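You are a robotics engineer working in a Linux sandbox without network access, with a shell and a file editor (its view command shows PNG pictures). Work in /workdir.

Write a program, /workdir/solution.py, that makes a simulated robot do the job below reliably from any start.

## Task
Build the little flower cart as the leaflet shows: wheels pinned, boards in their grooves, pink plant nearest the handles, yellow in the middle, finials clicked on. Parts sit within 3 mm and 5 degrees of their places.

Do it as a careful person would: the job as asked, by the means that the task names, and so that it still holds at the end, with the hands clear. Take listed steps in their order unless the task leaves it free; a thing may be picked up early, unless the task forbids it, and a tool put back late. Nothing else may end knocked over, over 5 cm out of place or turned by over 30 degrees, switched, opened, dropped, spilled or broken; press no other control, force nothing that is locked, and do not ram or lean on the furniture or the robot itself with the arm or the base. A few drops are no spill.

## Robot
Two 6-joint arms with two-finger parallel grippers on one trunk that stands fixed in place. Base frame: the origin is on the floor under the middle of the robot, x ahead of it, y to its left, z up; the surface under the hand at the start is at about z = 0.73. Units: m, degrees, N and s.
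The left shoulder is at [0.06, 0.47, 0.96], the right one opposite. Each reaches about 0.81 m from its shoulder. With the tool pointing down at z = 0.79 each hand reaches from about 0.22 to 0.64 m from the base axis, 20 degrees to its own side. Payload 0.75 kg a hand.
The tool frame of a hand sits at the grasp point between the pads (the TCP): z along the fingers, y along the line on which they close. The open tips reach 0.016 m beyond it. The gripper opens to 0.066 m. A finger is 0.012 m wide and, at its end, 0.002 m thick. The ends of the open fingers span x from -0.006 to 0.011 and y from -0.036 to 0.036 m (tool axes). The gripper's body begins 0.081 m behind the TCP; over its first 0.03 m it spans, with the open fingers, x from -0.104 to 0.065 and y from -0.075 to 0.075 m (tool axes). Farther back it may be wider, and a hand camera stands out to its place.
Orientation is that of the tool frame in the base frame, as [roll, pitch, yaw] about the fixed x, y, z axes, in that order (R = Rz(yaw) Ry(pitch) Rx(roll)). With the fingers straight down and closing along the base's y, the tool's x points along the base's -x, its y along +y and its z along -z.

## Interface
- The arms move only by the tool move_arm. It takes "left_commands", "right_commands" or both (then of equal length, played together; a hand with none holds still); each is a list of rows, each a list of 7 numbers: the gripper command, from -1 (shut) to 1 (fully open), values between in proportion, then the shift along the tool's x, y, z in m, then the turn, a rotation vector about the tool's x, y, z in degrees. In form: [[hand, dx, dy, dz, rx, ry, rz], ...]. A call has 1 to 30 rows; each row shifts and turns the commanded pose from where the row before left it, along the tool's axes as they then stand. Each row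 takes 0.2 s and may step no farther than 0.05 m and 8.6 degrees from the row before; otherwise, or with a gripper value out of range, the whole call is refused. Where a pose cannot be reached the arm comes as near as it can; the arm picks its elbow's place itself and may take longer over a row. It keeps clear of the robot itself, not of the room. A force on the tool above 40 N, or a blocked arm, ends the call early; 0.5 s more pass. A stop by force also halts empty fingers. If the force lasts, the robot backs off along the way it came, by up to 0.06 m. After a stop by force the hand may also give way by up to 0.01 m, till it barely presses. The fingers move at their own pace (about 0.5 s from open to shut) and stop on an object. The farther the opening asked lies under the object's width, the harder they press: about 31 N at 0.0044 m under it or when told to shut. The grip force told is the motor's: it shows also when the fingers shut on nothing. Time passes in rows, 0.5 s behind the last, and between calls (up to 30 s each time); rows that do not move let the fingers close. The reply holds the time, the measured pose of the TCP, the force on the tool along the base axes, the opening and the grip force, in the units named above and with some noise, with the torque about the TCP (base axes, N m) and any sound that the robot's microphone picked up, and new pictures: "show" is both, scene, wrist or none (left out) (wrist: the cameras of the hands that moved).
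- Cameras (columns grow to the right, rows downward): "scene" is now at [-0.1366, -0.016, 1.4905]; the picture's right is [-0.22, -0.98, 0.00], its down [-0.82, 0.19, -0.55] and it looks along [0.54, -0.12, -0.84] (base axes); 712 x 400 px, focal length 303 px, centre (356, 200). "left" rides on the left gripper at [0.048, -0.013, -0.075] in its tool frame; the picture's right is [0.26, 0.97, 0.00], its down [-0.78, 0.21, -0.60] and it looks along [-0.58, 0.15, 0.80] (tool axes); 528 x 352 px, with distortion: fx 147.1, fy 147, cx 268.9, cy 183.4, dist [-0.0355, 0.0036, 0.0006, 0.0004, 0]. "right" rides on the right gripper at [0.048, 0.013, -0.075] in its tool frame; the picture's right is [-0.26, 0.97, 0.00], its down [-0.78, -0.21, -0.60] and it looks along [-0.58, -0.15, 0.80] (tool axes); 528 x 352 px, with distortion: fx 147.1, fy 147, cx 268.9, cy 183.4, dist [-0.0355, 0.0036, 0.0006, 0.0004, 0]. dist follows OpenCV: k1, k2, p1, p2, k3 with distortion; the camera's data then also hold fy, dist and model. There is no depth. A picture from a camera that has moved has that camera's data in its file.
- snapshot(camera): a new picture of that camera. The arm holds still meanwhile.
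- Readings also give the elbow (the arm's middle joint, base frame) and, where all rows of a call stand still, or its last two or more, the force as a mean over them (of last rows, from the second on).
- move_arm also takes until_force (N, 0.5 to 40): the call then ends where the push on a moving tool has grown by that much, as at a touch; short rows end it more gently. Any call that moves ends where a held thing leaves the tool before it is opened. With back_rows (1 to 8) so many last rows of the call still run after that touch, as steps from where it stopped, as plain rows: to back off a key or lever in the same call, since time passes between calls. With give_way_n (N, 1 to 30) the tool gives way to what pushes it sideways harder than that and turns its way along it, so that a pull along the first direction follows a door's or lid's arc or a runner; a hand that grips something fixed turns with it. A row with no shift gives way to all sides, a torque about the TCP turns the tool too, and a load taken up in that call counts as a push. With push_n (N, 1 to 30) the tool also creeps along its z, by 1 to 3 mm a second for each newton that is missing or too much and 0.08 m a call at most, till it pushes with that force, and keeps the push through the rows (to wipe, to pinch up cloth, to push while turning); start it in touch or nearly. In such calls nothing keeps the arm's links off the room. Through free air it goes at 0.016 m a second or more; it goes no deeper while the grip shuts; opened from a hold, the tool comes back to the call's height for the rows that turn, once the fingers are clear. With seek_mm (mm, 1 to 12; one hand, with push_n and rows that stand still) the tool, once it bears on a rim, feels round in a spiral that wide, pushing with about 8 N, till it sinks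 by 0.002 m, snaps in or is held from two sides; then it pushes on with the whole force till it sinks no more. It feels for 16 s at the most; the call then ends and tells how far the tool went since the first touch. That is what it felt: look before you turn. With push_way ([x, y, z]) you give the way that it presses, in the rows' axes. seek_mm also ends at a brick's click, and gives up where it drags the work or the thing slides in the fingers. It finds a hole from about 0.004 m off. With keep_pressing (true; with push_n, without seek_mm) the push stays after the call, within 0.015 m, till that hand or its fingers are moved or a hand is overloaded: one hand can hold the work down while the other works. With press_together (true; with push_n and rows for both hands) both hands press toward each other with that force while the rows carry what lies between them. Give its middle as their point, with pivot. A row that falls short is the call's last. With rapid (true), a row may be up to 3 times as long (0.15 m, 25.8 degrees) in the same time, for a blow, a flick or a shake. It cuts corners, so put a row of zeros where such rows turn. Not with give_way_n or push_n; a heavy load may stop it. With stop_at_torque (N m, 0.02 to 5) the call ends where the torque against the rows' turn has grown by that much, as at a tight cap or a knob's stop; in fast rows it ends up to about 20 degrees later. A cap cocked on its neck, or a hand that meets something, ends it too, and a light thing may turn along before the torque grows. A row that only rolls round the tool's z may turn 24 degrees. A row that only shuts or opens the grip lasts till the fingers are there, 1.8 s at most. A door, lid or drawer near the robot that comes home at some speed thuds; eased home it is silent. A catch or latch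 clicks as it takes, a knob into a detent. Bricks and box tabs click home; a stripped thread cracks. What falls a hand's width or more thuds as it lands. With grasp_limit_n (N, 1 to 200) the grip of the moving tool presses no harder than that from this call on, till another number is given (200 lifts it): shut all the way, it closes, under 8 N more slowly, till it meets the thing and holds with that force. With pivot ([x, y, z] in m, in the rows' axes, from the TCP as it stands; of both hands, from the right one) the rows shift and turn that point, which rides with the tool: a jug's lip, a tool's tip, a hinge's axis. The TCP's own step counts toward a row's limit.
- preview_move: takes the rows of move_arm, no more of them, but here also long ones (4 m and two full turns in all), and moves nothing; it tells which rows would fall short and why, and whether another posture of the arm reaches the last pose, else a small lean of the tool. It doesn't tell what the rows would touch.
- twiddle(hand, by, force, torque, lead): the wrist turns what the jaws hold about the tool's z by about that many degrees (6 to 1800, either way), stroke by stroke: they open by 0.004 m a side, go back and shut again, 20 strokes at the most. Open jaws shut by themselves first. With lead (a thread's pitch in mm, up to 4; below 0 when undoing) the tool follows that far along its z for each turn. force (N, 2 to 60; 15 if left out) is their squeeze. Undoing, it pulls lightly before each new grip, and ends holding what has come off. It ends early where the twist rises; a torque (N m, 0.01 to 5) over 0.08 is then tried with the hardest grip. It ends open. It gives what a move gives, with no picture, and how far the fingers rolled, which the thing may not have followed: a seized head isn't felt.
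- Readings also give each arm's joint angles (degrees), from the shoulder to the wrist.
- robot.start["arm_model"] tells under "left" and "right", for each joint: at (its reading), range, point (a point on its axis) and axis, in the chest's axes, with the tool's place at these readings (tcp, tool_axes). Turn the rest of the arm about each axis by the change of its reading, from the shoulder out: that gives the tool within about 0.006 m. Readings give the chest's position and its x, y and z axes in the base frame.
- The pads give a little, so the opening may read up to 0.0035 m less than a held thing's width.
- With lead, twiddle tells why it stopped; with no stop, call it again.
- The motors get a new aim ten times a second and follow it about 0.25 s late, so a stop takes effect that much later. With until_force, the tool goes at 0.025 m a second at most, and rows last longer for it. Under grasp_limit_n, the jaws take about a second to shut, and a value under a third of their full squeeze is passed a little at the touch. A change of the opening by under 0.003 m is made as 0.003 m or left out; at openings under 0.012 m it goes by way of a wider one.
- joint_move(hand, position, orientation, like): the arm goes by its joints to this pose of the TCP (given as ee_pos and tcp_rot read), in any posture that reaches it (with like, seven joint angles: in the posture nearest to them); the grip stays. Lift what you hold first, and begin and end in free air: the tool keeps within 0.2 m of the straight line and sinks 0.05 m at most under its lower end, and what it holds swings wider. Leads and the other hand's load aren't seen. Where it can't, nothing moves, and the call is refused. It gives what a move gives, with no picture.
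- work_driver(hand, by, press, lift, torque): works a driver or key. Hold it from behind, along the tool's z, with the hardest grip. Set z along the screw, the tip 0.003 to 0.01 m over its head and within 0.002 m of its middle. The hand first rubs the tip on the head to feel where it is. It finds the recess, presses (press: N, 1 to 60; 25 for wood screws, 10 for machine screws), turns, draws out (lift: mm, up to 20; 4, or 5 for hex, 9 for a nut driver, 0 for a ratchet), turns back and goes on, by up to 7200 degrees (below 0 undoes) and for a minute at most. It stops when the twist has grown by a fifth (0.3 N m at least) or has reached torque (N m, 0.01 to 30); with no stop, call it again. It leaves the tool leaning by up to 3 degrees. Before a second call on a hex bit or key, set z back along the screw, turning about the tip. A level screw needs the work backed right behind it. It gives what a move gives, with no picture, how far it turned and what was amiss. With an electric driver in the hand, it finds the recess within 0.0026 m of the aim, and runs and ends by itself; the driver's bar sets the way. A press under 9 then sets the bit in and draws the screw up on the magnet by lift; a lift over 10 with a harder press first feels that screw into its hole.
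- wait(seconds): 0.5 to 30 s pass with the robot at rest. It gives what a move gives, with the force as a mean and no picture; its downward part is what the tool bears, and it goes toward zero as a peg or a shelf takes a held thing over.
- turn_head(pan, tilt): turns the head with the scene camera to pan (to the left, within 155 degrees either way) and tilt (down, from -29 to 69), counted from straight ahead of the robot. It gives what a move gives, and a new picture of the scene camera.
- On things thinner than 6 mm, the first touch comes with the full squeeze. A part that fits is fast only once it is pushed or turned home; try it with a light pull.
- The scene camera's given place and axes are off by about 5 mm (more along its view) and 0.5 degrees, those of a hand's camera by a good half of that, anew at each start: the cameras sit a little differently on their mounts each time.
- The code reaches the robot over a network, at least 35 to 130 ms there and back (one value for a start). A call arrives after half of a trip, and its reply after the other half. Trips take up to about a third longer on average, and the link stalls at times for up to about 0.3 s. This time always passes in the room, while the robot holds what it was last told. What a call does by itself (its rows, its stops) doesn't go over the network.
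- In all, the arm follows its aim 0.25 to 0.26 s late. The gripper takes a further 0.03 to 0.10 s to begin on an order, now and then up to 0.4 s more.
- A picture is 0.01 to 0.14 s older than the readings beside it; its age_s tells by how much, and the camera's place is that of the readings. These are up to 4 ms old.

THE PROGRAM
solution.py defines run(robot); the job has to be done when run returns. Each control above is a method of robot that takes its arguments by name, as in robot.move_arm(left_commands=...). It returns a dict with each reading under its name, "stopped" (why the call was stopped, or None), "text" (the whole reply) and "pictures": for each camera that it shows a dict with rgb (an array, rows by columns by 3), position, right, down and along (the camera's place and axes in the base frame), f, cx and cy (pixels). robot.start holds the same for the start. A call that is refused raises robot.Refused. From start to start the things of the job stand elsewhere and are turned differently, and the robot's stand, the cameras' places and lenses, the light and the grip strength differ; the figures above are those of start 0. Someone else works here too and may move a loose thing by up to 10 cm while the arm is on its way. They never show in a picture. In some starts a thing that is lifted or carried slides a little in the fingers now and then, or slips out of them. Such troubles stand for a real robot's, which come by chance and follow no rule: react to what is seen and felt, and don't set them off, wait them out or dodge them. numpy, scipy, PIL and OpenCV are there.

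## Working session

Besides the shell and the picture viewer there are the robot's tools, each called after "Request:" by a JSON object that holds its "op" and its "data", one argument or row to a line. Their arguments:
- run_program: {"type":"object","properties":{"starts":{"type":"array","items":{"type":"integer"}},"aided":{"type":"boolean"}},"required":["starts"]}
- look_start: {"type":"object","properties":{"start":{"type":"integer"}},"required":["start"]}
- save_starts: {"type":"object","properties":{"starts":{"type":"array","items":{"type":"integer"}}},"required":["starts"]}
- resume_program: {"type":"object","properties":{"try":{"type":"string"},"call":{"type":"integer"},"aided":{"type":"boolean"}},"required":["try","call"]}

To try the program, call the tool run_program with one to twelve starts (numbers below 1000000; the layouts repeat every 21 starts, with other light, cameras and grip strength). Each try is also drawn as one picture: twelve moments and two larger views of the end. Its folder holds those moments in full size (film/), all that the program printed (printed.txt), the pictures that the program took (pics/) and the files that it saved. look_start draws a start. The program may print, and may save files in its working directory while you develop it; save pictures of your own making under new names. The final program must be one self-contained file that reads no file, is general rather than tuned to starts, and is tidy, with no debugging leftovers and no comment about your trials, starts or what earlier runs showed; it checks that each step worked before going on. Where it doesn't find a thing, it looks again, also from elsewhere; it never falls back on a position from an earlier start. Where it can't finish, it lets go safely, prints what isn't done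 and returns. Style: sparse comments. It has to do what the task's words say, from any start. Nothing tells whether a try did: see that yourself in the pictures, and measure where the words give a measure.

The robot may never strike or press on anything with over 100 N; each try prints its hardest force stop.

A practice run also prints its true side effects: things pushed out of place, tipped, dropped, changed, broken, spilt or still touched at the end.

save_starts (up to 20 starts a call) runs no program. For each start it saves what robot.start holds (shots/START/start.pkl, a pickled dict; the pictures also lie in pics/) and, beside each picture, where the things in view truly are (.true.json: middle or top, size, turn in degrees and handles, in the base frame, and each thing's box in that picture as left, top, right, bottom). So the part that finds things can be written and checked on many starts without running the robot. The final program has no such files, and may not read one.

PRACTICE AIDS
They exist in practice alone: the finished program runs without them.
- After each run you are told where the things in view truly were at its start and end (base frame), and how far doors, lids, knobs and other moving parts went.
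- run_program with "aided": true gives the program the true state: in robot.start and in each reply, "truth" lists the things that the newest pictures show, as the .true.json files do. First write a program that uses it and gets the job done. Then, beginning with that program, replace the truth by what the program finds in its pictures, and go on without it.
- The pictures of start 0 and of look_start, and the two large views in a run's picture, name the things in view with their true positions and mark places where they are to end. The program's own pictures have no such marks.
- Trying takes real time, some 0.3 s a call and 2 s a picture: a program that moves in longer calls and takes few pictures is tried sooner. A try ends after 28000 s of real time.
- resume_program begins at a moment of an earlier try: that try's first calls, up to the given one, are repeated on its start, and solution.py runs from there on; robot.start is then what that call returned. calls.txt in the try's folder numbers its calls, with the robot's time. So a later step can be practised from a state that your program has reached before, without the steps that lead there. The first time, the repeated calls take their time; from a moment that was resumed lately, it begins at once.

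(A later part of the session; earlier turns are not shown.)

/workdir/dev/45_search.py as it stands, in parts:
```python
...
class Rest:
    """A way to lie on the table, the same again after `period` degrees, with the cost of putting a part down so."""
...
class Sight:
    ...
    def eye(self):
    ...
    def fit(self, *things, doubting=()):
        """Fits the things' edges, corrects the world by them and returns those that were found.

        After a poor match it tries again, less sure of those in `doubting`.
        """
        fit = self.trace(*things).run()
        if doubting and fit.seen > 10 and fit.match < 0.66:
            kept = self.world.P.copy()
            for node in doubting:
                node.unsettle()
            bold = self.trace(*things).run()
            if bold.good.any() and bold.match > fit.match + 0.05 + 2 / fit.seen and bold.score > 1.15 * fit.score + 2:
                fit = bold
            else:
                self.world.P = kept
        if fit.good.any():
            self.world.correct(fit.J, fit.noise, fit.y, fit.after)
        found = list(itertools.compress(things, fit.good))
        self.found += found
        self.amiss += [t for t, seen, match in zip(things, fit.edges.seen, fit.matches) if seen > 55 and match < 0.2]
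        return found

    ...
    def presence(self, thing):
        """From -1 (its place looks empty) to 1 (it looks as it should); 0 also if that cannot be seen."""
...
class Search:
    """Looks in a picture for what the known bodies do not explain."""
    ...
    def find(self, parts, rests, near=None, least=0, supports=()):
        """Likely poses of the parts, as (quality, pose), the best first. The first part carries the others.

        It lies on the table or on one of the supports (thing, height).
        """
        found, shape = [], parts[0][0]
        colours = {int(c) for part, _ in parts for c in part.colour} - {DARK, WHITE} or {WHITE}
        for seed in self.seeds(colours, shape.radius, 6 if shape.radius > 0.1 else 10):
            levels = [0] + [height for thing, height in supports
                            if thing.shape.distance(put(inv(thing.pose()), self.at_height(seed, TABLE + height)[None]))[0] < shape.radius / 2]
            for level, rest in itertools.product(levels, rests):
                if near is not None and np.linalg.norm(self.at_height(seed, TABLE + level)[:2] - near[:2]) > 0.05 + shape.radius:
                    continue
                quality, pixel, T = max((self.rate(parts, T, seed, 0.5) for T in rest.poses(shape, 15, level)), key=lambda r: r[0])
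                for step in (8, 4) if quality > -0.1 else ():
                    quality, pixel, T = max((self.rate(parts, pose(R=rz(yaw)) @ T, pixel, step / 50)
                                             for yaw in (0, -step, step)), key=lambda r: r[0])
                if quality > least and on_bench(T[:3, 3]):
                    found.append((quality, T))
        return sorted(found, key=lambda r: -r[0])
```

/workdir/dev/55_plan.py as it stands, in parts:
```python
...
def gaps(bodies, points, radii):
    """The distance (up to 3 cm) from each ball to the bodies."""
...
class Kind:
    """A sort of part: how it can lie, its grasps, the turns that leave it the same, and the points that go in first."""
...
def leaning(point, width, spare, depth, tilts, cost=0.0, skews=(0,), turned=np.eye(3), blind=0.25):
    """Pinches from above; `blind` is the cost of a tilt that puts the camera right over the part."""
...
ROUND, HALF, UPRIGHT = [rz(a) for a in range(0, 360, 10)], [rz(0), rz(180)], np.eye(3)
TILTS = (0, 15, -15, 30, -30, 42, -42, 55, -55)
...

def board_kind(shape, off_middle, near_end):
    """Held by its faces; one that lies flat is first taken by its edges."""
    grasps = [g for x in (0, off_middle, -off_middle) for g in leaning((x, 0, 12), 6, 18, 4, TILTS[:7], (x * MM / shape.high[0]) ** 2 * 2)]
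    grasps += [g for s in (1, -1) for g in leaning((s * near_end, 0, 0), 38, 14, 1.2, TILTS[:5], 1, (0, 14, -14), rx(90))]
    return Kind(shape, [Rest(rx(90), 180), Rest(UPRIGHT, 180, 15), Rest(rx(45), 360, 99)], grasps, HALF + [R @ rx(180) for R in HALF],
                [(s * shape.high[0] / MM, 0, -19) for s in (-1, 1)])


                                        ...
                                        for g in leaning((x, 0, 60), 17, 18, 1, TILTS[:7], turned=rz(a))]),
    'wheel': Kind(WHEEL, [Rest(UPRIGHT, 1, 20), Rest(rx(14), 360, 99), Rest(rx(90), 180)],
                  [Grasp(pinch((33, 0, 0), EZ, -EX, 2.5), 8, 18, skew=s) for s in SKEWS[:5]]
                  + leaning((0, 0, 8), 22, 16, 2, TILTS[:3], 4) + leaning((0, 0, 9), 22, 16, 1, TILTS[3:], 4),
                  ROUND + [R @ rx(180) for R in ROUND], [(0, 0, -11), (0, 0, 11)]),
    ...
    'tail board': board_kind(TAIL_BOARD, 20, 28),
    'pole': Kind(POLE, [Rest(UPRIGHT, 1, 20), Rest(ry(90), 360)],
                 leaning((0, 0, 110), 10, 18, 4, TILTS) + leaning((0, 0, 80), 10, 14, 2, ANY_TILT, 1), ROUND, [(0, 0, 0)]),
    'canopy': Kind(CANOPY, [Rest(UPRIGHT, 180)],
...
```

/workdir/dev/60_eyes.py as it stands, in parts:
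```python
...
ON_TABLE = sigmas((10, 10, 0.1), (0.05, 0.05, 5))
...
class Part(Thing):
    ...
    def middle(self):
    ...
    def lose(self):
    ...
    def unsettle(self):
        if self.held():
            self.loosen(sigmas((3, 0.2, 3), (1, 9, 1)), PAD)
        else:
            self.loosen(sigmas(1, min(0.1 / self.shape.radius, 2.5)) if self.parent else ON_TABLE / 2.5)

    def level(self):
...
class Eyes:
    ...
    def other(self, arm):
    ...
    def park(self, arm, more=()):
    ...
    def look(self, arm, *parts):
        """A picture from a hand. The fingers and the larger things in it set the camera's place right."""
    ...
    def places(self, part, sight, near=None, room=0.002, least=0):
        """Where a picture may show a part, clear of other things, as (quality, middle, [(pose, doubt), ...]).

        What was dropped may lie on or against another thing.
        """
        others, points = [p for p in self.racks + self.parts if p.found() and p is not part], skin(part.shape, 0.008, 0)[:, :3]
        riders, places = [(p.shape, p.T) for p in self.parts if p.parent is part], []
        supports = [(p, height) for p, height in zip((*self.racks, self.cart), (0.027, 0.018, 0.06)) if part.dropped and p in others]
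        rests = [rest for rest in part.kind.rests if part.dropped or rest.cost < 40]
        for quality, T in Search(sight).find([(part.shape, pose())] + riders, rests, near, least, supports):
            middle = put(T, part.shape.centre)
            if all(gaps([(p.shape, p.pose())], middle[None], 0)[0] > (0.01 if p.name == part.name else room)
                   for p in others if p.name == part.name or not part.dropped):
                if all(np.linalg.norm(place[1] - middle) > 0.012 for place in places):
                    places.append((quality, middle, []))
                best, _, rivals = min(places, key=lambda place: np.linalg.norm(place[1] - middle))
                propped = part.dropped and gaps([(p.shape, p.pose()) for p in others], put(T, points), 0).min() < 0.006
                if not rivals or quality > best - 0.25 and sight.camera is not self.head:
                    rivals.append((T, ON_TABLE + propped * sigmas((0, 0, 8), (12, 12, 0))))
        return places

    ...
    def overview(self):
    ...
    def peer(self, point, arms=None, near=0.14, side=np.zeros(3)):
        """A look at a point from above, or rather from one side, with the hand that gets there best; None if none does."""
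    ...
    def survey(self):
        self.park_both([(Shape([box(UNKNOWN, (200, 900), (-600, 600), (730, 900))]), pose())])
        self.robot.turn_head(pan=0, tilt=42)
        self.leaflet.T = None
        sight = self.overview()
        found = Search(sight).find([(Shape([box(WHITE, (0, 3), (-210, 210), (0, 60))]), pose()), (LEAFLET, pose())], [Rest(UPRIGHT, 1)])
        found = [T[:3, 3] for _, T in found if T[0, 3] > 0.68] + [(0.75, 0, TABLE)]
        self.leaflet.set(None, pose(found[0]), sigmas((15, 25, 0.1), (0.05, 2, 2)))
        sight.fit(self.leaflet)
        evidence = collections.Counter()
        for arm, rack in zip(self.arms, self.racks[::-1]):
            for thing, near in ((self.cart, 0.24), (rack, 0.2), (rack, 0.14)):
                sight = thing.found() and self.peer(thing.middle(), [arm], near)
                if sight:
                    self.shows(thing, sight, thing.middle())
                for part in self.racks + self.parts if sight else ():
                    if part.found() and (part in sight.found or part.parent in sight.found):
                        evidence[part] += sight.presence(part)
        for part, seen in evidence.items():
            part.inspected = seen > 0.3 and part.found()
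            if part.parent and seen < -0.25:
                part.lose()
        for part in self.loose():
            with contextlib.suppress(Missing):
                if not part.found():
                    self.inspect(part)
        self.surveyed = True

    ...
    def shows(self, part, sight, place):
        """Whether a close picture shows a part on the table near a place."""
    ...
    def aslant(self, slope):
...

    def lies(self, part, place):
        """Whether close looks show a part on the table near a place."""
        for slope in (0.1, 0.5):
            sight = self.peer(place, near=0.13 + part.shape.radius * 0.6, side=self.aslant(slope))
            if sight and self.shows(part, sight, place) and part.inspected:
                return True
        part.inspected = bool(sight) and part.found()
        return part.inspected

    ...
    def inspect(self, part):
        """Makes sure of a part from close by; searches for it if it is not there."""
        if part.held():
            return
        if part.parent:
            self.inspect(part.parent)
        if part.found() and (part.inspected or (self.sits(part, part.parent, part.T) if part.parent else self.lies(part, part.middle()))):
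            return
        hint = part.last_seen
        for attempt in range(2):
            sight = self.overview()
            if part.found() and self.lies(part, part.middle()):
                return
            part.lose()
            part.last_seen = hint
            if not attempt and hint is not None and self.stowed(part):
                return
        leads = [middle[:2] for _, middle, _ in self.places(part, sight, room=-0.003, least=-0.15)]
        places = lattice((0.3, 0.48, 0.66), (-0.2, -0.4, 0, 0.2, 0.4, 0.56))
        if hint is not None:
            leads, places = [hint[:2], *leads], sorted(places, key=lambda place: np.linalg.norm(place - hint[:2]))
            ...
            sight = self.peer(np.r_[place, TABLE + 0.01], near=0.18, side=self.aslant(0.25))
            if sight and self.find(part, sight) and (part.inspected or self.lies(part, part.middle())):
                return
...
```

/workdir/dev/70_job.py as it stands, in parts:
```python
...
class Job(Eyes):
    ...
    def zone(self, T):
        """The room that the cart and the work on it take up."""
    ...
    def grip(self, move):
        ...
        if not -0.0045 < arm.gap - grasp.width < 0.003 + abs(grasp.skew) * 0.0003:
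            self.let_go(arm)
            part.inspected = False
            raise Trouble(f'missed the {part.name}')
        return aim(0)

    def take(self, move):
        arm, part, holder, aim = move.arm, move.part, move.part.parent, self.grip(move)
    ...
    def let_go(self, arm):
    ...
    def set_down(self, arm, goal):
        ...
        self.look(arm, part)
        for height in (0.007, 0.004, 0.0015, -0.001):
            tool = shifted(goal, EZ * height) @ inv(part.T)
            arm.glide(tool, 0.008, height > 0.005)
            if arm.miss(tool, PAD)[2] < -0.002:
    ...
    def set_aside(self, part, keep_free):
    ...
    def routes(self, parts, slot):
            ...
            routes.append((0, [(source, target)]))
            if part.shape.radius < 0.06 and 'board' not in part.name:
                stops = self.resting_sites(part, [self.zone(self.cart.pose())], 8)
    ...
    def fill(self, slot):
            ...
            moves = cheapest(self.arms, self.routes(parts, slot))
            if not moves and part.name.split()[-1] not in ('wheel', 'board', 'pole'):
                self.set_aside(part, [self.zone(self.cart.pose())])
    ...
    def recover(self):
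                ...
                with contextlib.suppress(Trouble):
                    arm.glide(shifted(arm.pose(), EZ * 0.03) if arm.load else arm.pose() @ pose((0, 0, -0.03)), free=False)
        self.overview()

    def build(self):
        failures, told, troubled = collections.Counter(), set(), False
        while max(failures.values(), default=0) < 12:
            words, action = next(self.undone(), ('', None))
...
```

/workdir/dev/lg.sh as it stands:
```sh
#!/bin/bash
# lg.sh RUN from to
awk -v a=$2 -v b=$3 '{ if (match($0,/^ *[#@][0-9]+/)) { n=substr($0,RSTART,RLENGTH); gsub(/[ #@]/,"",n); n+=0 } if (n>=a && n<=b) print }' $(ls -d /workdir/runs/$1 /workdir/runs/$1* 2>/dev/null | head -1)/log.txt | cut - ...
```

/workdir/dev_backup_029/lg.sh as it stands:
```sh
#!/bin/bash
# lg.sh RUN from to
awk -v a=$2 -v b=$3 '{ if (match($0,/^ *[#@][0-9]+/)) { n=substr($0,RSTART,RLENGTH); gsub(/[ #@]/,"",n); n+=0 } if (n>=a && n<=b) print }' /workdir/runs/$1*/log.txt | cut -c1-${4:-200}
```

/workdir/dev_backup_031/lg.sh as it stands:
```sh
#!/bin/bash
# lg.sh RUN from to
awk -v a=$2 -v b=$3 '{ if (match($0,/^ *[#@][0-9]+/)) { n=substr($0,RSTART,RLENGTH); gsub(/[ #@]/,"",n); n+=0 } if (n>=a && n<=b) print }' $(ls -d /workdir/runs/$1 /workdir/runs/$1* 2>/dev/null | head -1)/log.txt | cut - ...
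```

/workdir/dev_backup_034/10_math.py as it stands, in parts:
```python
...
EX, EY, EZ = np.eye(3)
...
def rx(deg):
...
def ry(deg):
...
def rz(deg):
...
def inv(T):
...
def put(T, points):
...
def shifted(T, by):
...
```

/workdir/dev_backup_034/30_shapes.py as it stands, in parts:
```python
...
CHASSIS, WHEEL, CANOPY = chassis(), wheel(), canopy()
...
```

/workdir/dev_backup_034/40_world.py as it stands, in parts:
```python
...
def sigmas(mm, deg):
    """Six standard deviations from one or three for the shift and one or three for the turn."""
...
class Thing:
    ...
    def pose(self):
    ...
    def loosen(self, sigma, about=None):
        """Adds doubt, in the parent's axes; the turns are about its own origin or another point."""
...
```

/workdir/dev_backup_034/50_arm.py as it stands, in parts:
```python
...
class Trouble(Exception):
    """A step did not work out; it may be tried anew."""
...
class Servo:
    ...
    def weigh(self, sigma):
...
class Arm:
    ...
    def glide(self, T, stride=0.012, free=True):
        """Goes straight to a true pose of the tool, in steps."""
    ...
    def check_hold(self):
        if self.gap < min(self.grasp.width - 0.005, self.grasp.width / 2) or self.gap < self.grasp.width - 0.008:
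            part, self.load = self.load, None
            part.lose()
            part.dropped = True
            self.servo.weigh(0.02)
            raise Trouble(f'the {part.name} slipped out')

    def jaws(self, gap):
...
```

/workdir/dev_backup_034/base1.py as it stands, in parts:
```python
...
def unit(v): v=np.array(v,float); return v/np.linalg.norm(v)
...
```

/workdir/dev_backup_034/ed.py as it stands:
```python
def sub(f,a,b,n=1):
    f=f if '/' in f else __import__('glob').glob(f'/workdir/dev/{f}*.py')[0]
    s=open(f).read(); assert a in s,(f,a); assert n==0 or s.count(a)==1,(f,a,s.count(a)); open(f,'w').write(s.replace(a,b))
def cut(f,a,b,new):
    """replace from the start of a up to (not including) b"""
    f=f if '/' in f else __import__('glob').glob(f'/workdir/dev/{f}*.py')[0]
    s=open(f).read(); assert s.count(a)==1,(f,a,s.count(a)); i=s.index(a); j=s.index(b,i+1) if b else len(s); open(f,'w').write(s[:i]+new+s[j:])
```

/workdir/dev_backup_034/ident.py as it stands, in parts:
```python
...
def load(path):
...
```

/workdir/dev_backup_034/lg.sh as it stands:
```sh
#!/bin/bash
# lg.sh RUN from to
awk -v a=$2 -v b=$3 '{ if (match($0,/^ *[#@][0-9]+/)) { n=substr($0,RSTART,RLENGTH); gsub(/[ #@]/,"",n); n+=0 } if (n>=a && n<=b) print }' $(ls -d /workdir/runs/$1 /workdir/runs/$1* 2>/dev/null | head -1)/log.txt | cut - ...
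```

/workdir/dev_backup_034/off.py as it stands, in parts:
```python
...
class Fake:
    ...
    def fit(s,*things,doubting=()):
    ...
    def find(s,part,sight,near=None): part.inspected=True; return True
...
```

```bash
cd /workdir && dev/lg.sh 036_start3 1738 1752 330; echo; dev/lg.sh 036_start14 1492 1500 330; echo; grep -E "DROP|SKIP|RECOVER|TAKE|STEP|TRUTH side|find side|RELEASED|gap|STOP" runs/036_start0/log.txt | awk '/STEP 8 /{f=1} /STEP 9 /{f=0} f' | cut -c1-140 | uniq -f 2 | head -26; python dev/ov.py 036_start3 1738 1745 scale=0.7
```

```text
#1738 2510s TRUTH canopy pole [360.,-559.,742.] -99.0
#1738 2510s find pole False
  @1738 scene: (wheel 0.77) (board 0.65) (canopy 0.68) (chassi 0.50) (yellow 0.56) (purple 0.52) (finial 0.29) (finial 0.35) (wheel 0.60) (linch 0.36)
#1739 2510s find pole False
  @1739 scene: (wheel 0.77) (board 0.65) (canopy 0.68) (chassi 0.49) (yellow 0.56) (purple 0.53) (finial 0.34) (finial 0.35) (wheel 0.60) (linch 0.34)
#1740 2510s find pole False
  @1740 scene: (wheel 0.77) (board 0.65) (canopy 0.68) (chassi 0.48) (yellow 0.55) (purple 0.52) (finial 0.32) (finial 0.35) (wheel 0.60) (linch 0.35)
  @1746 right: f0.98 wheelR 0.92/132~1.0 boardR 0.90/71~1.2 chassi 0.75/193~0.6 pink 0.45/15~0.6 pole 0.76/21~0.8 wheel 0.49/65~1.1 !pole 0.04/38~1.2 side 0.99/95~0.3 side 0.98/51~0.6 ; {no 0.04>0.04} !pole 0.04/39~0.0 ; (pole 0.48)
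#1746 2528s SITS pole True
#1746 2528s TAKE pole right cost 0.4 g2 skew 0 [615.2 -166.1 736.0 | -0.0 0.0 -94.5] tilt 15 15
  @1752 right: f0.91 wheelR 0.94/156~0.1 canopy 0.98/228~0.3 wheel 0.56/9~0.1 !pole 0.18/67~0.2 ; {no 0.08>0.06} !pole 0.08/64~0.4 ; (pole -0.26)
#1752 2538s RECOVER the pole is not where it was

#1492 2018s TRUTH canopy pole [494.,-259.,807.] -84.0
#1492 2018s find finial False
#1492 2018s find pole False
  @1492 scene: (wheel 0.71) (board 0.37) (canopy 0.57) (chassi 0.48) (yellow 0.49) (purple 0.52) (finial 0.27) (linch 0.21)
#1493 2018s find finial False
#1493 2018s find pole False
  @1493 scene: (wheel 0.71) (board 0.37) (canopy 0.57) (chassi 0.48) (yellow 0.50) (purple 0.52) (finial 0.26) (linch 0.21)
#1494 2018s find finial False
#1494 2018s find pole False
  @1494 scene: (wheel 0.71) (board 0.37) (canopy 0.57) (chassi 0.48) (yellow 0.49) (purple 0.52) (finial 0.27) (linch 0.21)
  @1499 right: f0.98 wheelR 0.83/131~0.8 purple 0.64/33~0.6 !pole 0.09/24~0.8 ; {no 0.05>0.05} !pole 0.05/25~0.1 ; (pole 0.68)
#1499 2034s SITS pole True
#1499 2034s TAKE pole right cost 0.0 g0 skew 0 [520.6 -327.9 736.0 | -0.0 0.0 -93.6] tilt 0 0

#1086 1784s STEP 8 cpu 196
#1087 1784s TAKE side board left cost 0.2 g0 skew 0 [424.8 314.1 754.0 | 3.0 -0.4 93.6] tilt 3 0
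#1100 1802s gap 4.9
#1106 1812s DROP side board [385.,15.7,877.1]
#1109 1816s gap 0.0
#1109 1816s RECOVER test drop
#1116 1833s TRUTH side board [386.,17.,825.] -88.0
#1116 1833s find side board [444.1 18.8 748.8 | 4.1 -1.2 82.7]
#1122 1852s find side board [385.0 43.9 817.8 | 2.6 -12.4 92.7]
#1122 1852s TAKE side board left cost 0.2 g2 skew 0 [385.0 43.9 817.8 | 2.6 -12.4 92.7] tilt 4 15
#1127 1867s RECOVER the side board is not where it was
#1134 1884s find side board [444.0 18.9 748.8 | 4.1 -1.2 82.7]
#1140 1904s find side board False
#1148 1936s find side board [388.8 -21.3 811.8 | -2.2 -10.0 97.5]
#1148 1936s TAKE side board left cost 0.2 g2 skew 0 [388.8 -21.3 811.8 | -2.2 -10.0 97.5] tilt 5 15
#1165 1975s gap 4.9
#1175 1986s TRUTH side board [388.,51.,847.] -91.0
#1186 2009s TRUTH side board [389.,50.,840.] -90.0
#1823 2526s RECOVER the side board does not go in
#1833 2553s TRUTH side board [262.,547.,1068.] 0.0
#1844 2580s TRUTH side board [390.,45.,845.] -90.0
#2788 3351s TRUTH side board [390.,49.,834.] -90.0
#2873 3422s RECOVER the side board does not go in
#2889 3452s TRUTH side board [273.,547.,1079.] 1.0
#2895 3466s TRUTH side board [388.,48.,853.] -90.0
#3667 4101s RECOVER the side board does not go inTraceback (most recent call last):
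  File "/workdir/dev/ov.py", line 9, in <module>
    else: im=Image.open(d+'/o%04d.jpg'%int(n))
             ~~~~~~~~~~^^^^^^^^^^^^^^^^^^^^^^^
    fp = builtins.open(filename, "rb")
FileNotFoundError: [Errno 2] No such file or directory: '/workdir/runs/036_start3/o1745.jpg'
```

```bash
cd /workdir && grep -h "RECOVER" runs/03[45]_start*/log.txt | cut -d' ' -f3- | cut -c1-90 | sort | uniq -c | sort -rn; dev/lg.sh 036_start0 1140 1200 1000 | sed -E 's/(wheelR|boardR|canopy|pink|yellow|purple|wheel|pole|tail) [0-9.]+\/[0-9]+~[0-9.]+ //g' | cut -c1-220
```

```text
     10 RECOVER the tail board does not go in
      8 RECOVER the finial is not where it was
      3 RECOVER missed the finial
      2 RECOVER the wheel is not to be seen
      2 RECOVER the side board is not to be seen
      2 RECOVER the linch pin is not to be seen
      2 RECOVER right arm: stopped in row 6 (right hand): the held thing left the tool; the comman
      2 RECOVER right arm: stopped (right hand): the held thing left the tool; the commanded pose 
      1 RECOVER the side board is not where it was
      1 RECOVER the side board is not home
      1 RECOVER the right arm cannot reach so far
      1 RECOVER the purple plant is not where it was
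      1 RECOVER the pink plant is not where it was
      1 RECOVER the finial slipped out
      1 RECOVER the chassis is not where it was
      1 RECOVER right arm: stopped in row 10 (right hand): the held thing left the tool; the comma
      1 RECOVER no hand can get at the wheel
      1 RECOVER no hand can get at the linch pin
      1 RECOVER missed the linch pin
      1 RECOVER left arm: stopped (left hand): the held thing left the tool; the commanded pose is
      1 RECOVER left arm: stopped (left hand): the arm was blocked (hand on the robot's body); the
      1 RECOVER left arm: it found no way there; nothing moved
#1140 1904s find side board False
  @1140 left: f0.93 {no 0.52>0.54} chassi 0.55/461~0.9 !side 0.03/128~0.8 side 0.92/31~0.9 !; !side 0.22/46~0.9 ; !side 0.20/131~7.6 ; <side [3.4, 2.9, 5.2, 2.7]> !side 0.32/46~0.1 ;
#1148 1936s find side board [388.8 -21.3 811.8 | -2.2 -10.0 97.5]
  @1148 right: f0.94 chassi 0.48/334~1.2 side 0.97/160~1.3 !; <side [34.3, 34.2, 16.7, 18.5]> side 0.80/169~3.9 ; (side 0.72)
#1148 1936s TAKE side board left cost 0.2 g2 skew 0 [388.8 -21.3 811.8 | -2.2 -10.0 97.5] tilt 5 15
  @1157 left: f0.90 {no 0.54>0.54} chassi 0.61/247~0.4 !side 0.14/122~0.2 side 0.52/163~0.3 ; {BOLD 0.14>0.73} side 0.73/150~4.6 ; (side 0.62)
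#1165 1975s gap 4.9
#1175 1986s TRUTH side board [388.,51.,847.] -91.0
  @1161 left: f0.89 {no 0.58>0.55} chassi 0.59/271~0.5 !side 0.52/110~0.5 side 0.63/134~0.4 ; (side 0.58)
#1179 2003s watch 2 189
  @1175 left: {no 0.58>0.59} chassi 0.58/249~0.1 side 0.52/181~0.2 ; {no 0.54>0.56} side 0.54/145~0.1 ;
  @1181 left: {no 0.58>0.58} chassi 0.58/256~0.3 side 0.56/181~0.2 !; {no 0.55>0.64} side 0.55/148~0.1 ;
  @1183 right: chassi 0.57/274~2.7 side 0.86/177~2.6 ; {no 0.56>0.60} side 0.56/140~1.8 ;
#1183 2006s measure [[-3.5,-1.3,11.7],[-3.5,-1.1,7.3]] doubt 1.35
#1186 2009s TRUTH side board [389.,50.,840.] -90.0
  @1186 left: {no 0.59>0.59} chassi 0.60/253~0.2 side 0.53/171~0.1 !; {no 0.50>0.58} side 0.50/145~0.0 ;
  @1188 right: chassi 0.58/267~0.1 side 0.88/186~0.2 ; {no 0.52>0.55} side 0.52/148~0.2 ;
#1188 2010s measure [[-1.1,-0.8,0.],[-1.3,-0.5,6.]] doubt 1.30
```

```bash
cd /workdir && dev/lg.sh 036_start5 424 480 1000 | sed -E 's/!?(boardR|canopy|pink|yellow|purple|pole|tail|side|chassi) [0-9.]+\/[0-9]+~[0-9.]+ //g; s/\((board|canopy|chassi|pink|yellow|purple|finial|linch) [-0-9.]+\) //g' | cut -c1-250;  dev/lg.sh 036_start0 306 403 1000 | sed -E 's/!?(boardR|canopy|pink|yellow|purple|pole|tail|side|chassi) [0-9.]+\/[0-9]+~[0-9.]+ //g; s/\((board|canopy|chassi|pink|yellow|purple|finial|linch) [-0-9.]+\) //g' | grep -v scene | cut -c1-250 | head -30; python dev/ov.py 036_start0 319 325 331 451 scale=0.7
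```

```text
#424 603s gap 0.0
#424 603s RECOVER test drop
#431 618s TRUTH cart wheel [596.,-168.,787.] -122.0
#431 618s find wheel [635.9 -172.4 741.6 | 0.5 0.4 -0.0]
  @431 scene: (wheel 0.70) wheel 0.57/10~0.9 ; (wheel 0.35)
#437 633s TRUTH cart wheel [609.,-169.,782.] -111.0
  @432 scene: (wheel 0.70) (wheel 0.35)
#437 633s find wheel [609.6 -157.6 768.8 | 90.2 -0.4 68.0]
  @437 right: f0.98 {no 0.63>0.67} wheelR 0.64/242~9.0 wheel 0.51/93~0.8 !wheel 0.01/137~1.2 ; <wheel [8.6, 9.6, 10.6, 9.7]> wheel 0.40/96~2.1 ; (wheel 0.45)
#437 633s TAKE wheel right cost 0.5 g1 skew 8 [609.6 -157.6 768.8 | 90.2 -0.4 68.0] tilt 13 0
  @443 right: f0.93 {BOLD 0.41>0.56} wheelR 0.77/134~4.9 !wheel 0.15/38~0.6 !wheel 0.20/77~2.1 ; {no 0.25>0.23} !wheel 0.25/76~8.6 ; (wheel -0.03)
#443 642s RECOVER the wheel is not where it was
  @450 scene: (wheel 0.73) (wheel 0.03)
  @451 scene: (wheel 0.73) (wheel 0.03)
  @456 right: f0.95 wheelR 0.91/151~0.8 wheel 0.48/91~0.7 wheel 0.46/92~3.4 ; (wheel 0.53)
#456 672s TAKE wheel right cost 0.5 g1 skew 8 [610.3 -161.4 768.5 | 90.2 -0.1 67.3] tilt 13 0
  @461 right: f0.97 {no 0.56>0.60} wheelR 0.74/146~0.2 !wheel 0.18/36~0.3 !wheel 0.18/65~0.1 ; {no 0.16>0.21} !wheel 0.16/66~0.4 ; (wheel 0.25)
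#461 678s RECOVER the wheel is not where it was
  @468 scene: (wheel 0.72) (wheel 0.06)
  @469 scene: (wheel 0.72) (wheel 0.05)
  @474 right: f0.94 wheelR 0.90/117~0.4 !wheel 0.38/90~0.3 wheel 0.46/89~0.3 ; (wheel 0.49)
#474 707s TAKE wheel right cost 0.5 g1 skew 8 [610.0 -161.5 768.5 | 90.2 0.0 67.2] tilt 13 0
  @479 right: f0.95 {no 0.55>0.65} wheelR 0.75/149~0.1 !wheel 0.28/36~0.5 !wheel 0.10/68~0.1 ; {no 0.12>0.23} !wheel 0.12/68~0.2 ; (wheel 0.21)
#479 714s RECOVER the wheel is not where it was
#306 439s RECOVER missed the wheel
#313 452s TRUTH cart wheel [589.,-158.,750.] -23.0
#313 452s find wheel [575.8 -150.6 767.1 | 92.5 0.0 109.5]
#319 467s find wheel False
  @319 right: f0.96 wheelR 0.82/190~0.9 !wheel 0.04/57~0.4 ; <wheel [10.0, 8.0, 11.6, 5.7, 4.4, 3.8]> !wheel 0.35/106~2.4 ; <wheel [1.6, 1.9]> !wheel 0.20/46~1.1 ; <wheel [1.6, 2.1]> !wheel 0.08/50~1.6 ;
#325 481s find wheel [592.1 -157.2 744.9 | 16.7 -1.6 -169.1]
  @325 right: f1.00 wheelR 0.75/157~1.1 ; <wheel [14.2, 13.3, 8.2, 5.3, 4.4, 5.2]> wheel 0.40/125~1.8 ; (wheel 0.61)
#325 481s TAKE wheel right cost 5.5 g13 skew 0 [592.1 -157.2 744.9 | 16.7 -1.6 -169.1] tilt 39 35
#331 495s find canopy False
  @331 right: f0.80 wheelR 0.84/215~0.9 !wheel 0.31/80~0.7 wheel 0.50/50~1.2 ; {no 0.41>0.33} !wheel 0.41/69~6.0 ; (wheel 0.29)
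#331 495s RECOVER the wheel is not where it was
#344 523s find wheel False
  @344 right: f0.96 {no 0.65>0.67} wheelR 0.73/123~0.7 !wheel 0.28/187~0.8 wheel 0.47/94~1.2 ; <wheel [7.7, 7.6, 7.0, 8.0, 6.0, 3.9]> !wheel 0.23/172~1.1 ; <wheel [2.8, 3.7, 2.9]> !wheel 0.10/138~0.1 ; <wheel [1.7, 1.8, 0.8, 1.2]> !wheel 0.05/97~0.0 
#348 531s find wheel False
  @348 right: f0.95 wheelR 0.72/183~0.7 wheel 0.55/90~0.6 ; <wheel [4.1, 3.7, 4.0, 3.0]> !wheel 0.15/108~0.9 ; !wheel 0.13/127~0.9 ; <wheel [2.9, 3.5, 3.5, 4.2, 2.5, 5.1]> !wheel 0.20/101~0.2 ;
#352 546s find wheel [576.0 -150.6 767.1 | 92.7 0.0 109.0]
#357 559s find wheel False
  @357 right: f0.96 wheelR 0.78/83~0.8 !wheel 0.12/105~1.0 wheel 0.46/84~1.1 ; <wheel [4.8, 7.3, 7.2, 5.3, 2.4, 3.2]> !wheel 0.25/130~0.4 ; <wheel [4.0, 2.1, 2.2]> !wheel 0.14/126~0.3 ;
#361 566s find wheel False
  @361 right: f0.84 wheelR 0.73/150~0.4 wheel 0.42/87~0.4 ; <wheel [5.6, 4.9, 5.7, 3.4, 2.8]> !wheel 0.18/133~1.4 ; <wheel [3.7, 4.2]> !wheel 0.15/106~0.3 ;
  @366 right: f0.93 wheelR 0.87/150~0.7 !wheel 0.23/102~0.7 ; {no 0.04>0.09} !wheel 0.04/102~0.2 ; (wheel -0.62)
#366 577s SITS wheel False
  @370 right: f0.92 wheelR 0.79/162~1.0 !wheel 0.13/73~1.0 !wheel 0.32/55~0.9 ; {no 0.16>0.13} !wheel 0.16/76~0.2 ; (wheel -0.72)
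#370 585s SITS wheel False
#374 596s find wheel [576.0 -150.5 767.0 | 92.9 0.0 108.8]
#379 610s find wheel False
  @379 right: f0.96 wheelR 0.78/88~0.5 !wheel 0.15/109~0.7 wheel 0.50/84~1.1 ; <wheel [6.9, 5.6, 7.3, 8.0, 3.2, 2.6]> !wheel 0.21/135~0.5 ; <wheel [4.5, 4.4, 5.4, 2.9]> !wheel 0.14/132~0.5 ;
#383 618s find wheel False
  @383 right: f0.99 wheelR 0.84/126~0.7 wheel 0.41/64~0.9 ; <wheel [7.0, 5.8, 8.0, 2.9, 5.3, 4.7]> !wheel 0.18/134~0.7 ; <wheel [3.2, 2.1, 1.9, 4.0, 3.5, 2.5]> !wheel 0.12/112~0.3 ; <wheel [1.7, 4.0, 3.3, 2.9]> !wheel 0.16/135~0.5 ;
#387 626s find wheel False
```

View /workdir/pics/a.png

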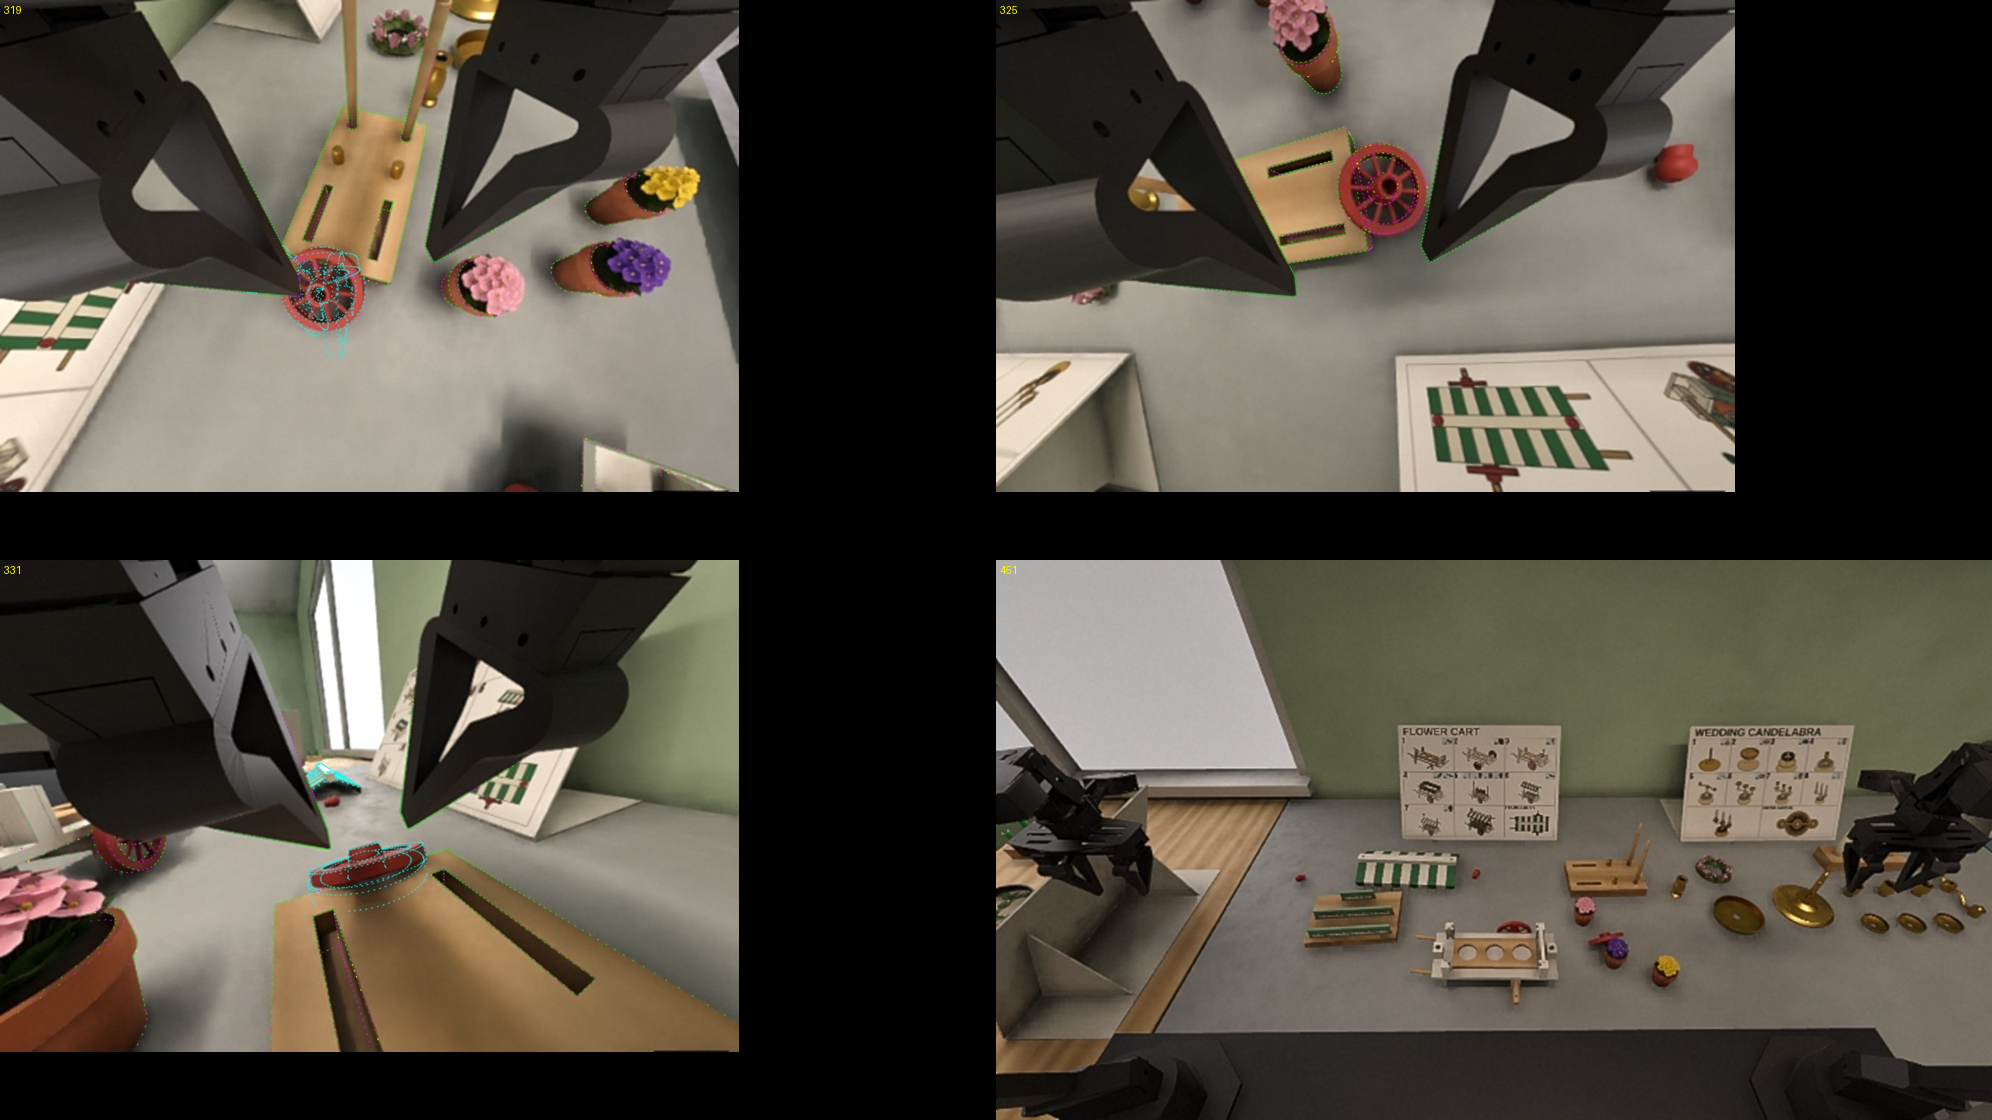

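```bash
cd /workdir && cp -r dev dev_backup_036 && python - <<'E'
import sys; sys.path.insert(0,'dev')
from ed import *
sub('55', """Kind(WHEEL, [Rest(UPRIGHT, 1, 20), Rest(rx(14), 360, 99), Rest(rx(90), 180)],""", """Kind(WHEEL, [Rest(UPRIGHT, 1, 20), Rest(rx(90), 180), *propped(rx, 25, 45, 68)],""")
sub('55', """                  + leaning((0, 0, 8), 22, 16, 2, TILTS[:3], 4) + leaning((0, 0, 9), 22, 16, 1, TILTS[3:], 4),""", """                  + leaning((0, 0, 9.5), 23, 15, 5, TILTS[:7], 9),""")
sub('55', """Rest(UPRIGHT, 180, 15), Rest(rx(45), 360, 99)]""", """Rest(UPRIGHT, 180, 15), *propped(rx, 30, 60), *propped(lambda a: ry(a) @ rx(90), 15)]""")
sub('55', """[Rest(UPRIGHT, 1, 20), Rest(ry(90), 360)],
                 leaning((0, 0, 110)""", """[Rest(UPRIGHT, 1, 20), Rest(ry(90), 360), *propped(ry, 35, 65, 115)],
                 leaning((0, 0, 110)""")
sub('55', """def board_kind(""", """def propped(tip, *angles):
    return [Rest(tip(angle), 360, 99) for angle in angles]


def board_kind(""")
sub('45', "if seen > 55 and match < 0.2]", "\n                       if seen > (55 if t.shape.radius > 0.09 else 15) and match < 0.2]")
sub('45', "fit.edges.seen, fit.matches) \n", "fit.edges.seen, fit.matches)\n")
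sub('60', """            if sight:
                if part not in sight.found and part.shape.radius > 0.03:
                    sight.fit(part, doubting=[part])
                evidence += sight.presence(part)
""", """            if sight:
                if part not in sight.found and part.shape.radius > 0.03:
                    sight.fit(part, doubting=[part])
                belied = part in sight.amiss and part not in sight.found
                evidence += min(sight.presence(part), -0.15 if belied else 1)
""")
sub('60', """        else:
            self.loosen(sigmas(1, min(0.1""", """        elif self.dropped and not self.parent:
            self.loosen(sigmas(4, 6), self.middle())
        else:
            self.loosen(sigmas(1, min(0.1""")
sub('60', """                if all(np.linalg.norm(place[1] - middle) > 0.012 for place in places):
                    places.append((quality, middle, []))
                best, _, rivals = min(places, key=lambda place: np.linalg.norm(place[1] - middle))
                propped = part.dropped and gaps([(p.shape, p.pose()) for p in others], put(T, points), 0).min() < 0.006
                if not rivals or quality > best - 0.25 and sight.camera is not self.head:
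                    rivals.append((T, ON_TABLE + propped * sigmas((0, 0, 8), (12, 12, 0))))
""", """                gap = gaps([(p.shape, p.pose()) for p in others], put(T, points), 0).min() if part.dropped else 1
                if gap < -0.01 or gap > 0.012 and rest.cost > 40:
                    continue
                if all(np.linalg.norm(place[1] - middle) > 0.012 for place in places):
                    places.append((quality, middle, []))
                best, _, rivals = min(places, key=lambda place: np.linalg.norm(place[1] - middle))
                if not rivals or quality > best - 0.25 and sight.camera is not self.head:
                    rivals.append((T, ON_TABLE + (gap < 0.012) * sigmas((0, 0, 8), (12, 12, 0))))
""")
sub('60', "for quality, T in Search(sight).find([(part.shape, pose())]", "for quality, T, rest in Search(sight).find([(part.shape, pose())]")
sub('60', "for _, T in found if T[0, 3] > 0.68]", "for _, T, _ in found if T[0, 3] > 0.68]")
sub('45', "found.append((quality, T))", "found.append((quality, T, rest))")
sub('45', "as (quality, pose), the best first", "as (quality, pose, rest), the best first")
sub('60', """    def lies(self, part, place):
        \"\"\"Whether close looks show a part on the table near a place.\"\"\"
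        for slope in (0.1, 0.5):
            sight = self.peer(place, near=0.13 + part.shape.radius * 0.6, side=self.aslant(slope))
            if sight and self.shows(part, sight, place) and part.inspected:
                return True
""", """    def borne_out(self, part, sight):
        \"\"\"Whether a part that was dropped, and may be propped up anyhow, looks right from another side too.\"\"\"
        for _ in range(3 * (part.dropped and part.shape.radius > 0.03)):
            place = part.middle()
            side = rz(110) @ unit((sight.eye() - place) * (1, 1, 0))
            sight = self.peer(place, near=0.13 + part.shape.radius * 0.6, side=0.7 * side)
            if not sight or (part in sight.found or sight.fit(part, doubting=[part])) and sight.presence(part) > 0.35:
                break
            if not self.find(part, sight, place):
                return False
        return True

    def lies(self, part, place):
        \"\"\"Whether close looks show a part on the table near a place.\"\"\"
        for slope in (0.1, 0.5):
            sight = self.peer(place, near=0.13 + part.shape.radius * 0.6, side=self.aslant(slope))
            if sight and self.shows(part, sight, place) and part.inspected:
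                return self.borne_out(part, sight)
""")
sub('60', "self.find(part, sight) and (part.inspected or self.lies(part, part.middle())):", "self.find(part, sight) and (self.borne_out(part, sight) if part.inspected else self.lies(part, part.middle())):")
sub('50', """        if self.gap < min(self.grasp.width - 0.005, self.grasp.width / 2) or self.gap < self.grasp.width - 0.008:
            part, self.load = self.load, None
            part.lose()
            part.dropped = True
            self.servo.weigh(0.02)
            raise Trouble(f'the {part.name} slipped out')
""", """        part = self.load
        if self.gap < 0.0015:
            self.load, part.dropped = None, True
            part.lose()
            self.servo.weigh(0.02)
            raise Trouble(f'the {part.name} slipped out')
        if self.gap < self.grasp.width - np.clip(self.grasp.width / 2, 0.005, 0.008):
            part.dropped = True
            raise Trouble(f'the {part.name} has slid in the fingers')
""")
sub('70', """        for height in (0.007, 0.004, 0.0015, -0.001):
            tool = shifted(goal, EZ * height) @ inv(part.T)""", """        for height in (*np.arange(0.022, 0.009, -0.003)[:5 * part.dropped], 0.007, 0.004, 0.0015, -0.001):
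            tool = shifted(goal, EZ * height) @ inv(part.T)""")
sub('70', "arm.glide(tool, 0.008, height > 0.005)", "arm.glide(tool, 0.008, height > 0.005 and not part.dropped)")
sub('70', """        self.let_go(arm)
        self.look(arm, part)

    def carry""", """        self.let_go(arm)
        self.look(arm, part)
        if part.dropped:
            part.lose()

    def carry""")
sub('70', """                    arm.glide(shifted(arm.pose(), EZ * 0.03) if arm.load else arm.pose() @ pose((0, 0, -0.03)), free=False)
        self.overview()""", """                    arm.glide(shifted(arm.pose(), EZ * 0.03) if arm.load else arm.pose() @ pose((0, 0, -0.03)), free=False)
        for arm in self.arms:
            if arm.load and arm.load.dropped:
                self.park(self.other(arm))
                self.set_aside(arm.load, [self.zone(self.cart.pose())])
        self.overview()""")
sub('70', "if part.shape.radius < 0.06 and 'board' not in part.name:", "if not part.kind.handed:")
sub('70', "if not moves and part.name.split()[-1] not in ('wheel', 'board', 'pole'):", "if not moves and not part.kind.handed:")
E
grep -n "canopy" dev/70_job.py | head; sed -n 1,200p dev/off.py | head -60; cat dev/dryho.py
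```

```text
147:        """The way, past the racks and the canopy, to where both hands can work on the cart."""
257:        """Helps the hands get at a part: sets aside a small thing, or drags the wheel rack or the canopy."""
267:            elif other is rack or other is self.canopy and other.parent is None:
311:        outward = unit(finial.pose()[:2, 3] - self.canopy.pose()[:2, 3])
318:            if self.canopy not in sight.found or finial not in sight.found and sight.presence(finial) < 0:
"""offline dry run: perfect servo, perfect vision"""
exec(open('/workdir/dev/lib.py').read())
exec(open('/workdir/dev/wrap.py').read())
LAST=99; VERBOSE=0; SAVE_STATES=0; RESUME=HOOK=None; SAVE_CK=False; LOGF=sys.stdout
class Fake:
    Refused=Exception
    def __init__(s,n):
        s.start=pickle.load(open(f'/workdir/shots/{n}/start.pkl','rb')); s.r={k:v for k,v in s.start.items() if k!='pictures'}; s.r['stopped']=None; s.job=None; s.r['text']=''
    def set(s,side,T):
        a=[x for x in s.job.arms if x.side==side][0]; q=solve(a.shoulder,T)
        s.r[side+'_ee_pos']=T[:3,3]; s.r[side+'_tcp_rot']=Rotation.from_matrix(T[:3,:3]).as_euler('xyz',degrees=True); s.r[side+'_joint angles']=np.insert(q*a.signs,2,0)
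    def sync(s,job):
        s.job=job
        for a in job.arms: s.set(a.side,chain(a.shoulder,a.q)[2]); s.r[a.side+'_finger_gap']=a.gap; a.reply=s.r
    def out(s,dt): s.r['time']+=dt; return dict(s.r)
    def joint_move(s,hand,position,orientation,like):
        s.set(hand,pose(position,Rotation.from_euler('xyz',orientation,degrees=True).as_matrix())); return s.out(0.9)
    def move_arm(s,**k):
        for side in ('left','right'):
            rows=k.get(side+'_commands'); T=told_pose(s.r,side)
            if rows is None: continue
            for r in rows: T=T@pose(r[1:4],turn(np.array(r[4:])*DEG))
            s.set(side,T); g=(rows[-1][0]+1)*0.033
            s.r[side+'_finger_gap']=g if g>0 else s.width; n=len(rows)
        return s.out(0.7+0.2*n)
    def wait(s,seconds): return s.out(seconds)
    def turn_head(s,**k): return s.out(1)
    def snapshot(s,camera): return {'pictures':s.start['pictures']}
def dry():
    before(Job,'tug',lambda s,p,g: note('TUG',p.name,mm((g-p.T)[:2,3])))
    Servo.lag=lambda s,q,w: np.zeros(6); Servo.learn=lambda *a: None
    def fit(s,*things,doubting=()):
        f=s.trace(*things); found=[t for t,n in zip(things,f.edges.seen) if n>5]
        if found: s.world.correct(f.J,f.noise,f.y,f.foreseen())
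        s.found+=found; return found
    Sight.fit=fit; Sight.presence=lambda s,t: 0.6
    def find(s,part,sight,near=None): part.inspected=True; return True
    Eyes.find=find; Eyes.glance=lambda s: None; Eyes.overview=lambda s: s.park_both()
    def click(s): s.slots[-1].fast=s.slots[-2].fast=True
    f=Job.click_finials
    def cf(s):
        try: f(s)
        except Trouble as e:
            if 'clicked' not in str(e): raise
        click(s)
    cf.__name__='click_finials'; Job.click_finials=cf
    before(Job,'grip',lambda s,m: setattr(SPY.robot,'width',m.grasp.width))
    global flush
    def flush():
        s=CUR['sight']; CUR['sight']=None
        if s is not None and VERBOSE: print('  @%d %s:'%(s.n,s.camera.name),' '.join(s.lines))
def checkpoint(run,step):
    global SPY
    SPY=Spy(Fake(0)); job=unpack(pickle.load(open(glob.glob(f'/workdir/runs/{run}*/ck{step:02d}.pkl')[0],'rb'))[2]); upgrade(job); SPY.robot.sync(job); return job
import re,ast
def layout(s):
    L=[]
    for f in glob.glob(f'/workdir/shots/{s}/pics/*.true.json')+glob.glob(f'/workdir/shots/{s}/*.true.json'):
        d=json.load(open(f)); L+=d if isinstance(d,list) else d.get('things',[])
    if s<10:
"""dry test of recovery with a part lying on the table: dryho.py RUN"""
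exec(open('/workdir/dev/off.py').read())
import io,warnings; warnings.simplefilter('ignore')
dry(); run=sys.argv[1]; rng=np.random.default_rng(int(sys.argv[2]))
cases={'wheel':(2,0),'wheel2':(3,0),'tail board':(6,0),'side board':(7,0),'pink plant':(9,1),'pole':(12,1),'linch pin':(4,0),'finial':(15,0)}
for name in sys.argv[3].split(',') if len(sys.argv)>3 else cases:
    step,rest=cases[name]
    for k in range(3):
        job=checkpoint(run,step); LOGF=io.StringIO(); nm=name.rstrip('2')
        slot=job.slots[step-2]; fixed=[s.part for s in job.slots if s.filled()]
        ps=[p for p in job.parts if p.name==nm and p not in fixed]; p=ps[0]
        for q in ps[1:]: job.parts.remove(q); q.parent=q.T=None
        for _ in range(200):
            xy=rng.uniform((0.25,-0.35),(0.58,0.35)); T=shifted(resting(p.shape,rz(rng.uniform(0,360))@p.kind.rests[rest][0]),np.r_[xy,0])
            if gaps(Room(job.arms[0],[p],(),True).bodies,put(T,skin(p.shape,0.008,0)[:,:3]),0).min()>0.004: break
        p.set(None,T,ON_TABLE/10)
        for q in job.parts+job.racks: q.inspected=True
        t=time.time(); err='ok'
        try: job.fill(slot)
        except Trouble as e: err='FAILED %s'%e
        takes=[re.sub(r'.*TAKE (.*) (left|right) cost (\S+) g(\d+) skew (\S+) .* tilt (\d+) (\d+)',r'\1:\2 \3 g\4 t\6/\7',l) for l in LOGF.getvalue().split('\n') if 'TAKE' in l]
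        print(name,mm(xy),err,'cpu %.0f'%(time.time()-t),takes,flush=True)
```

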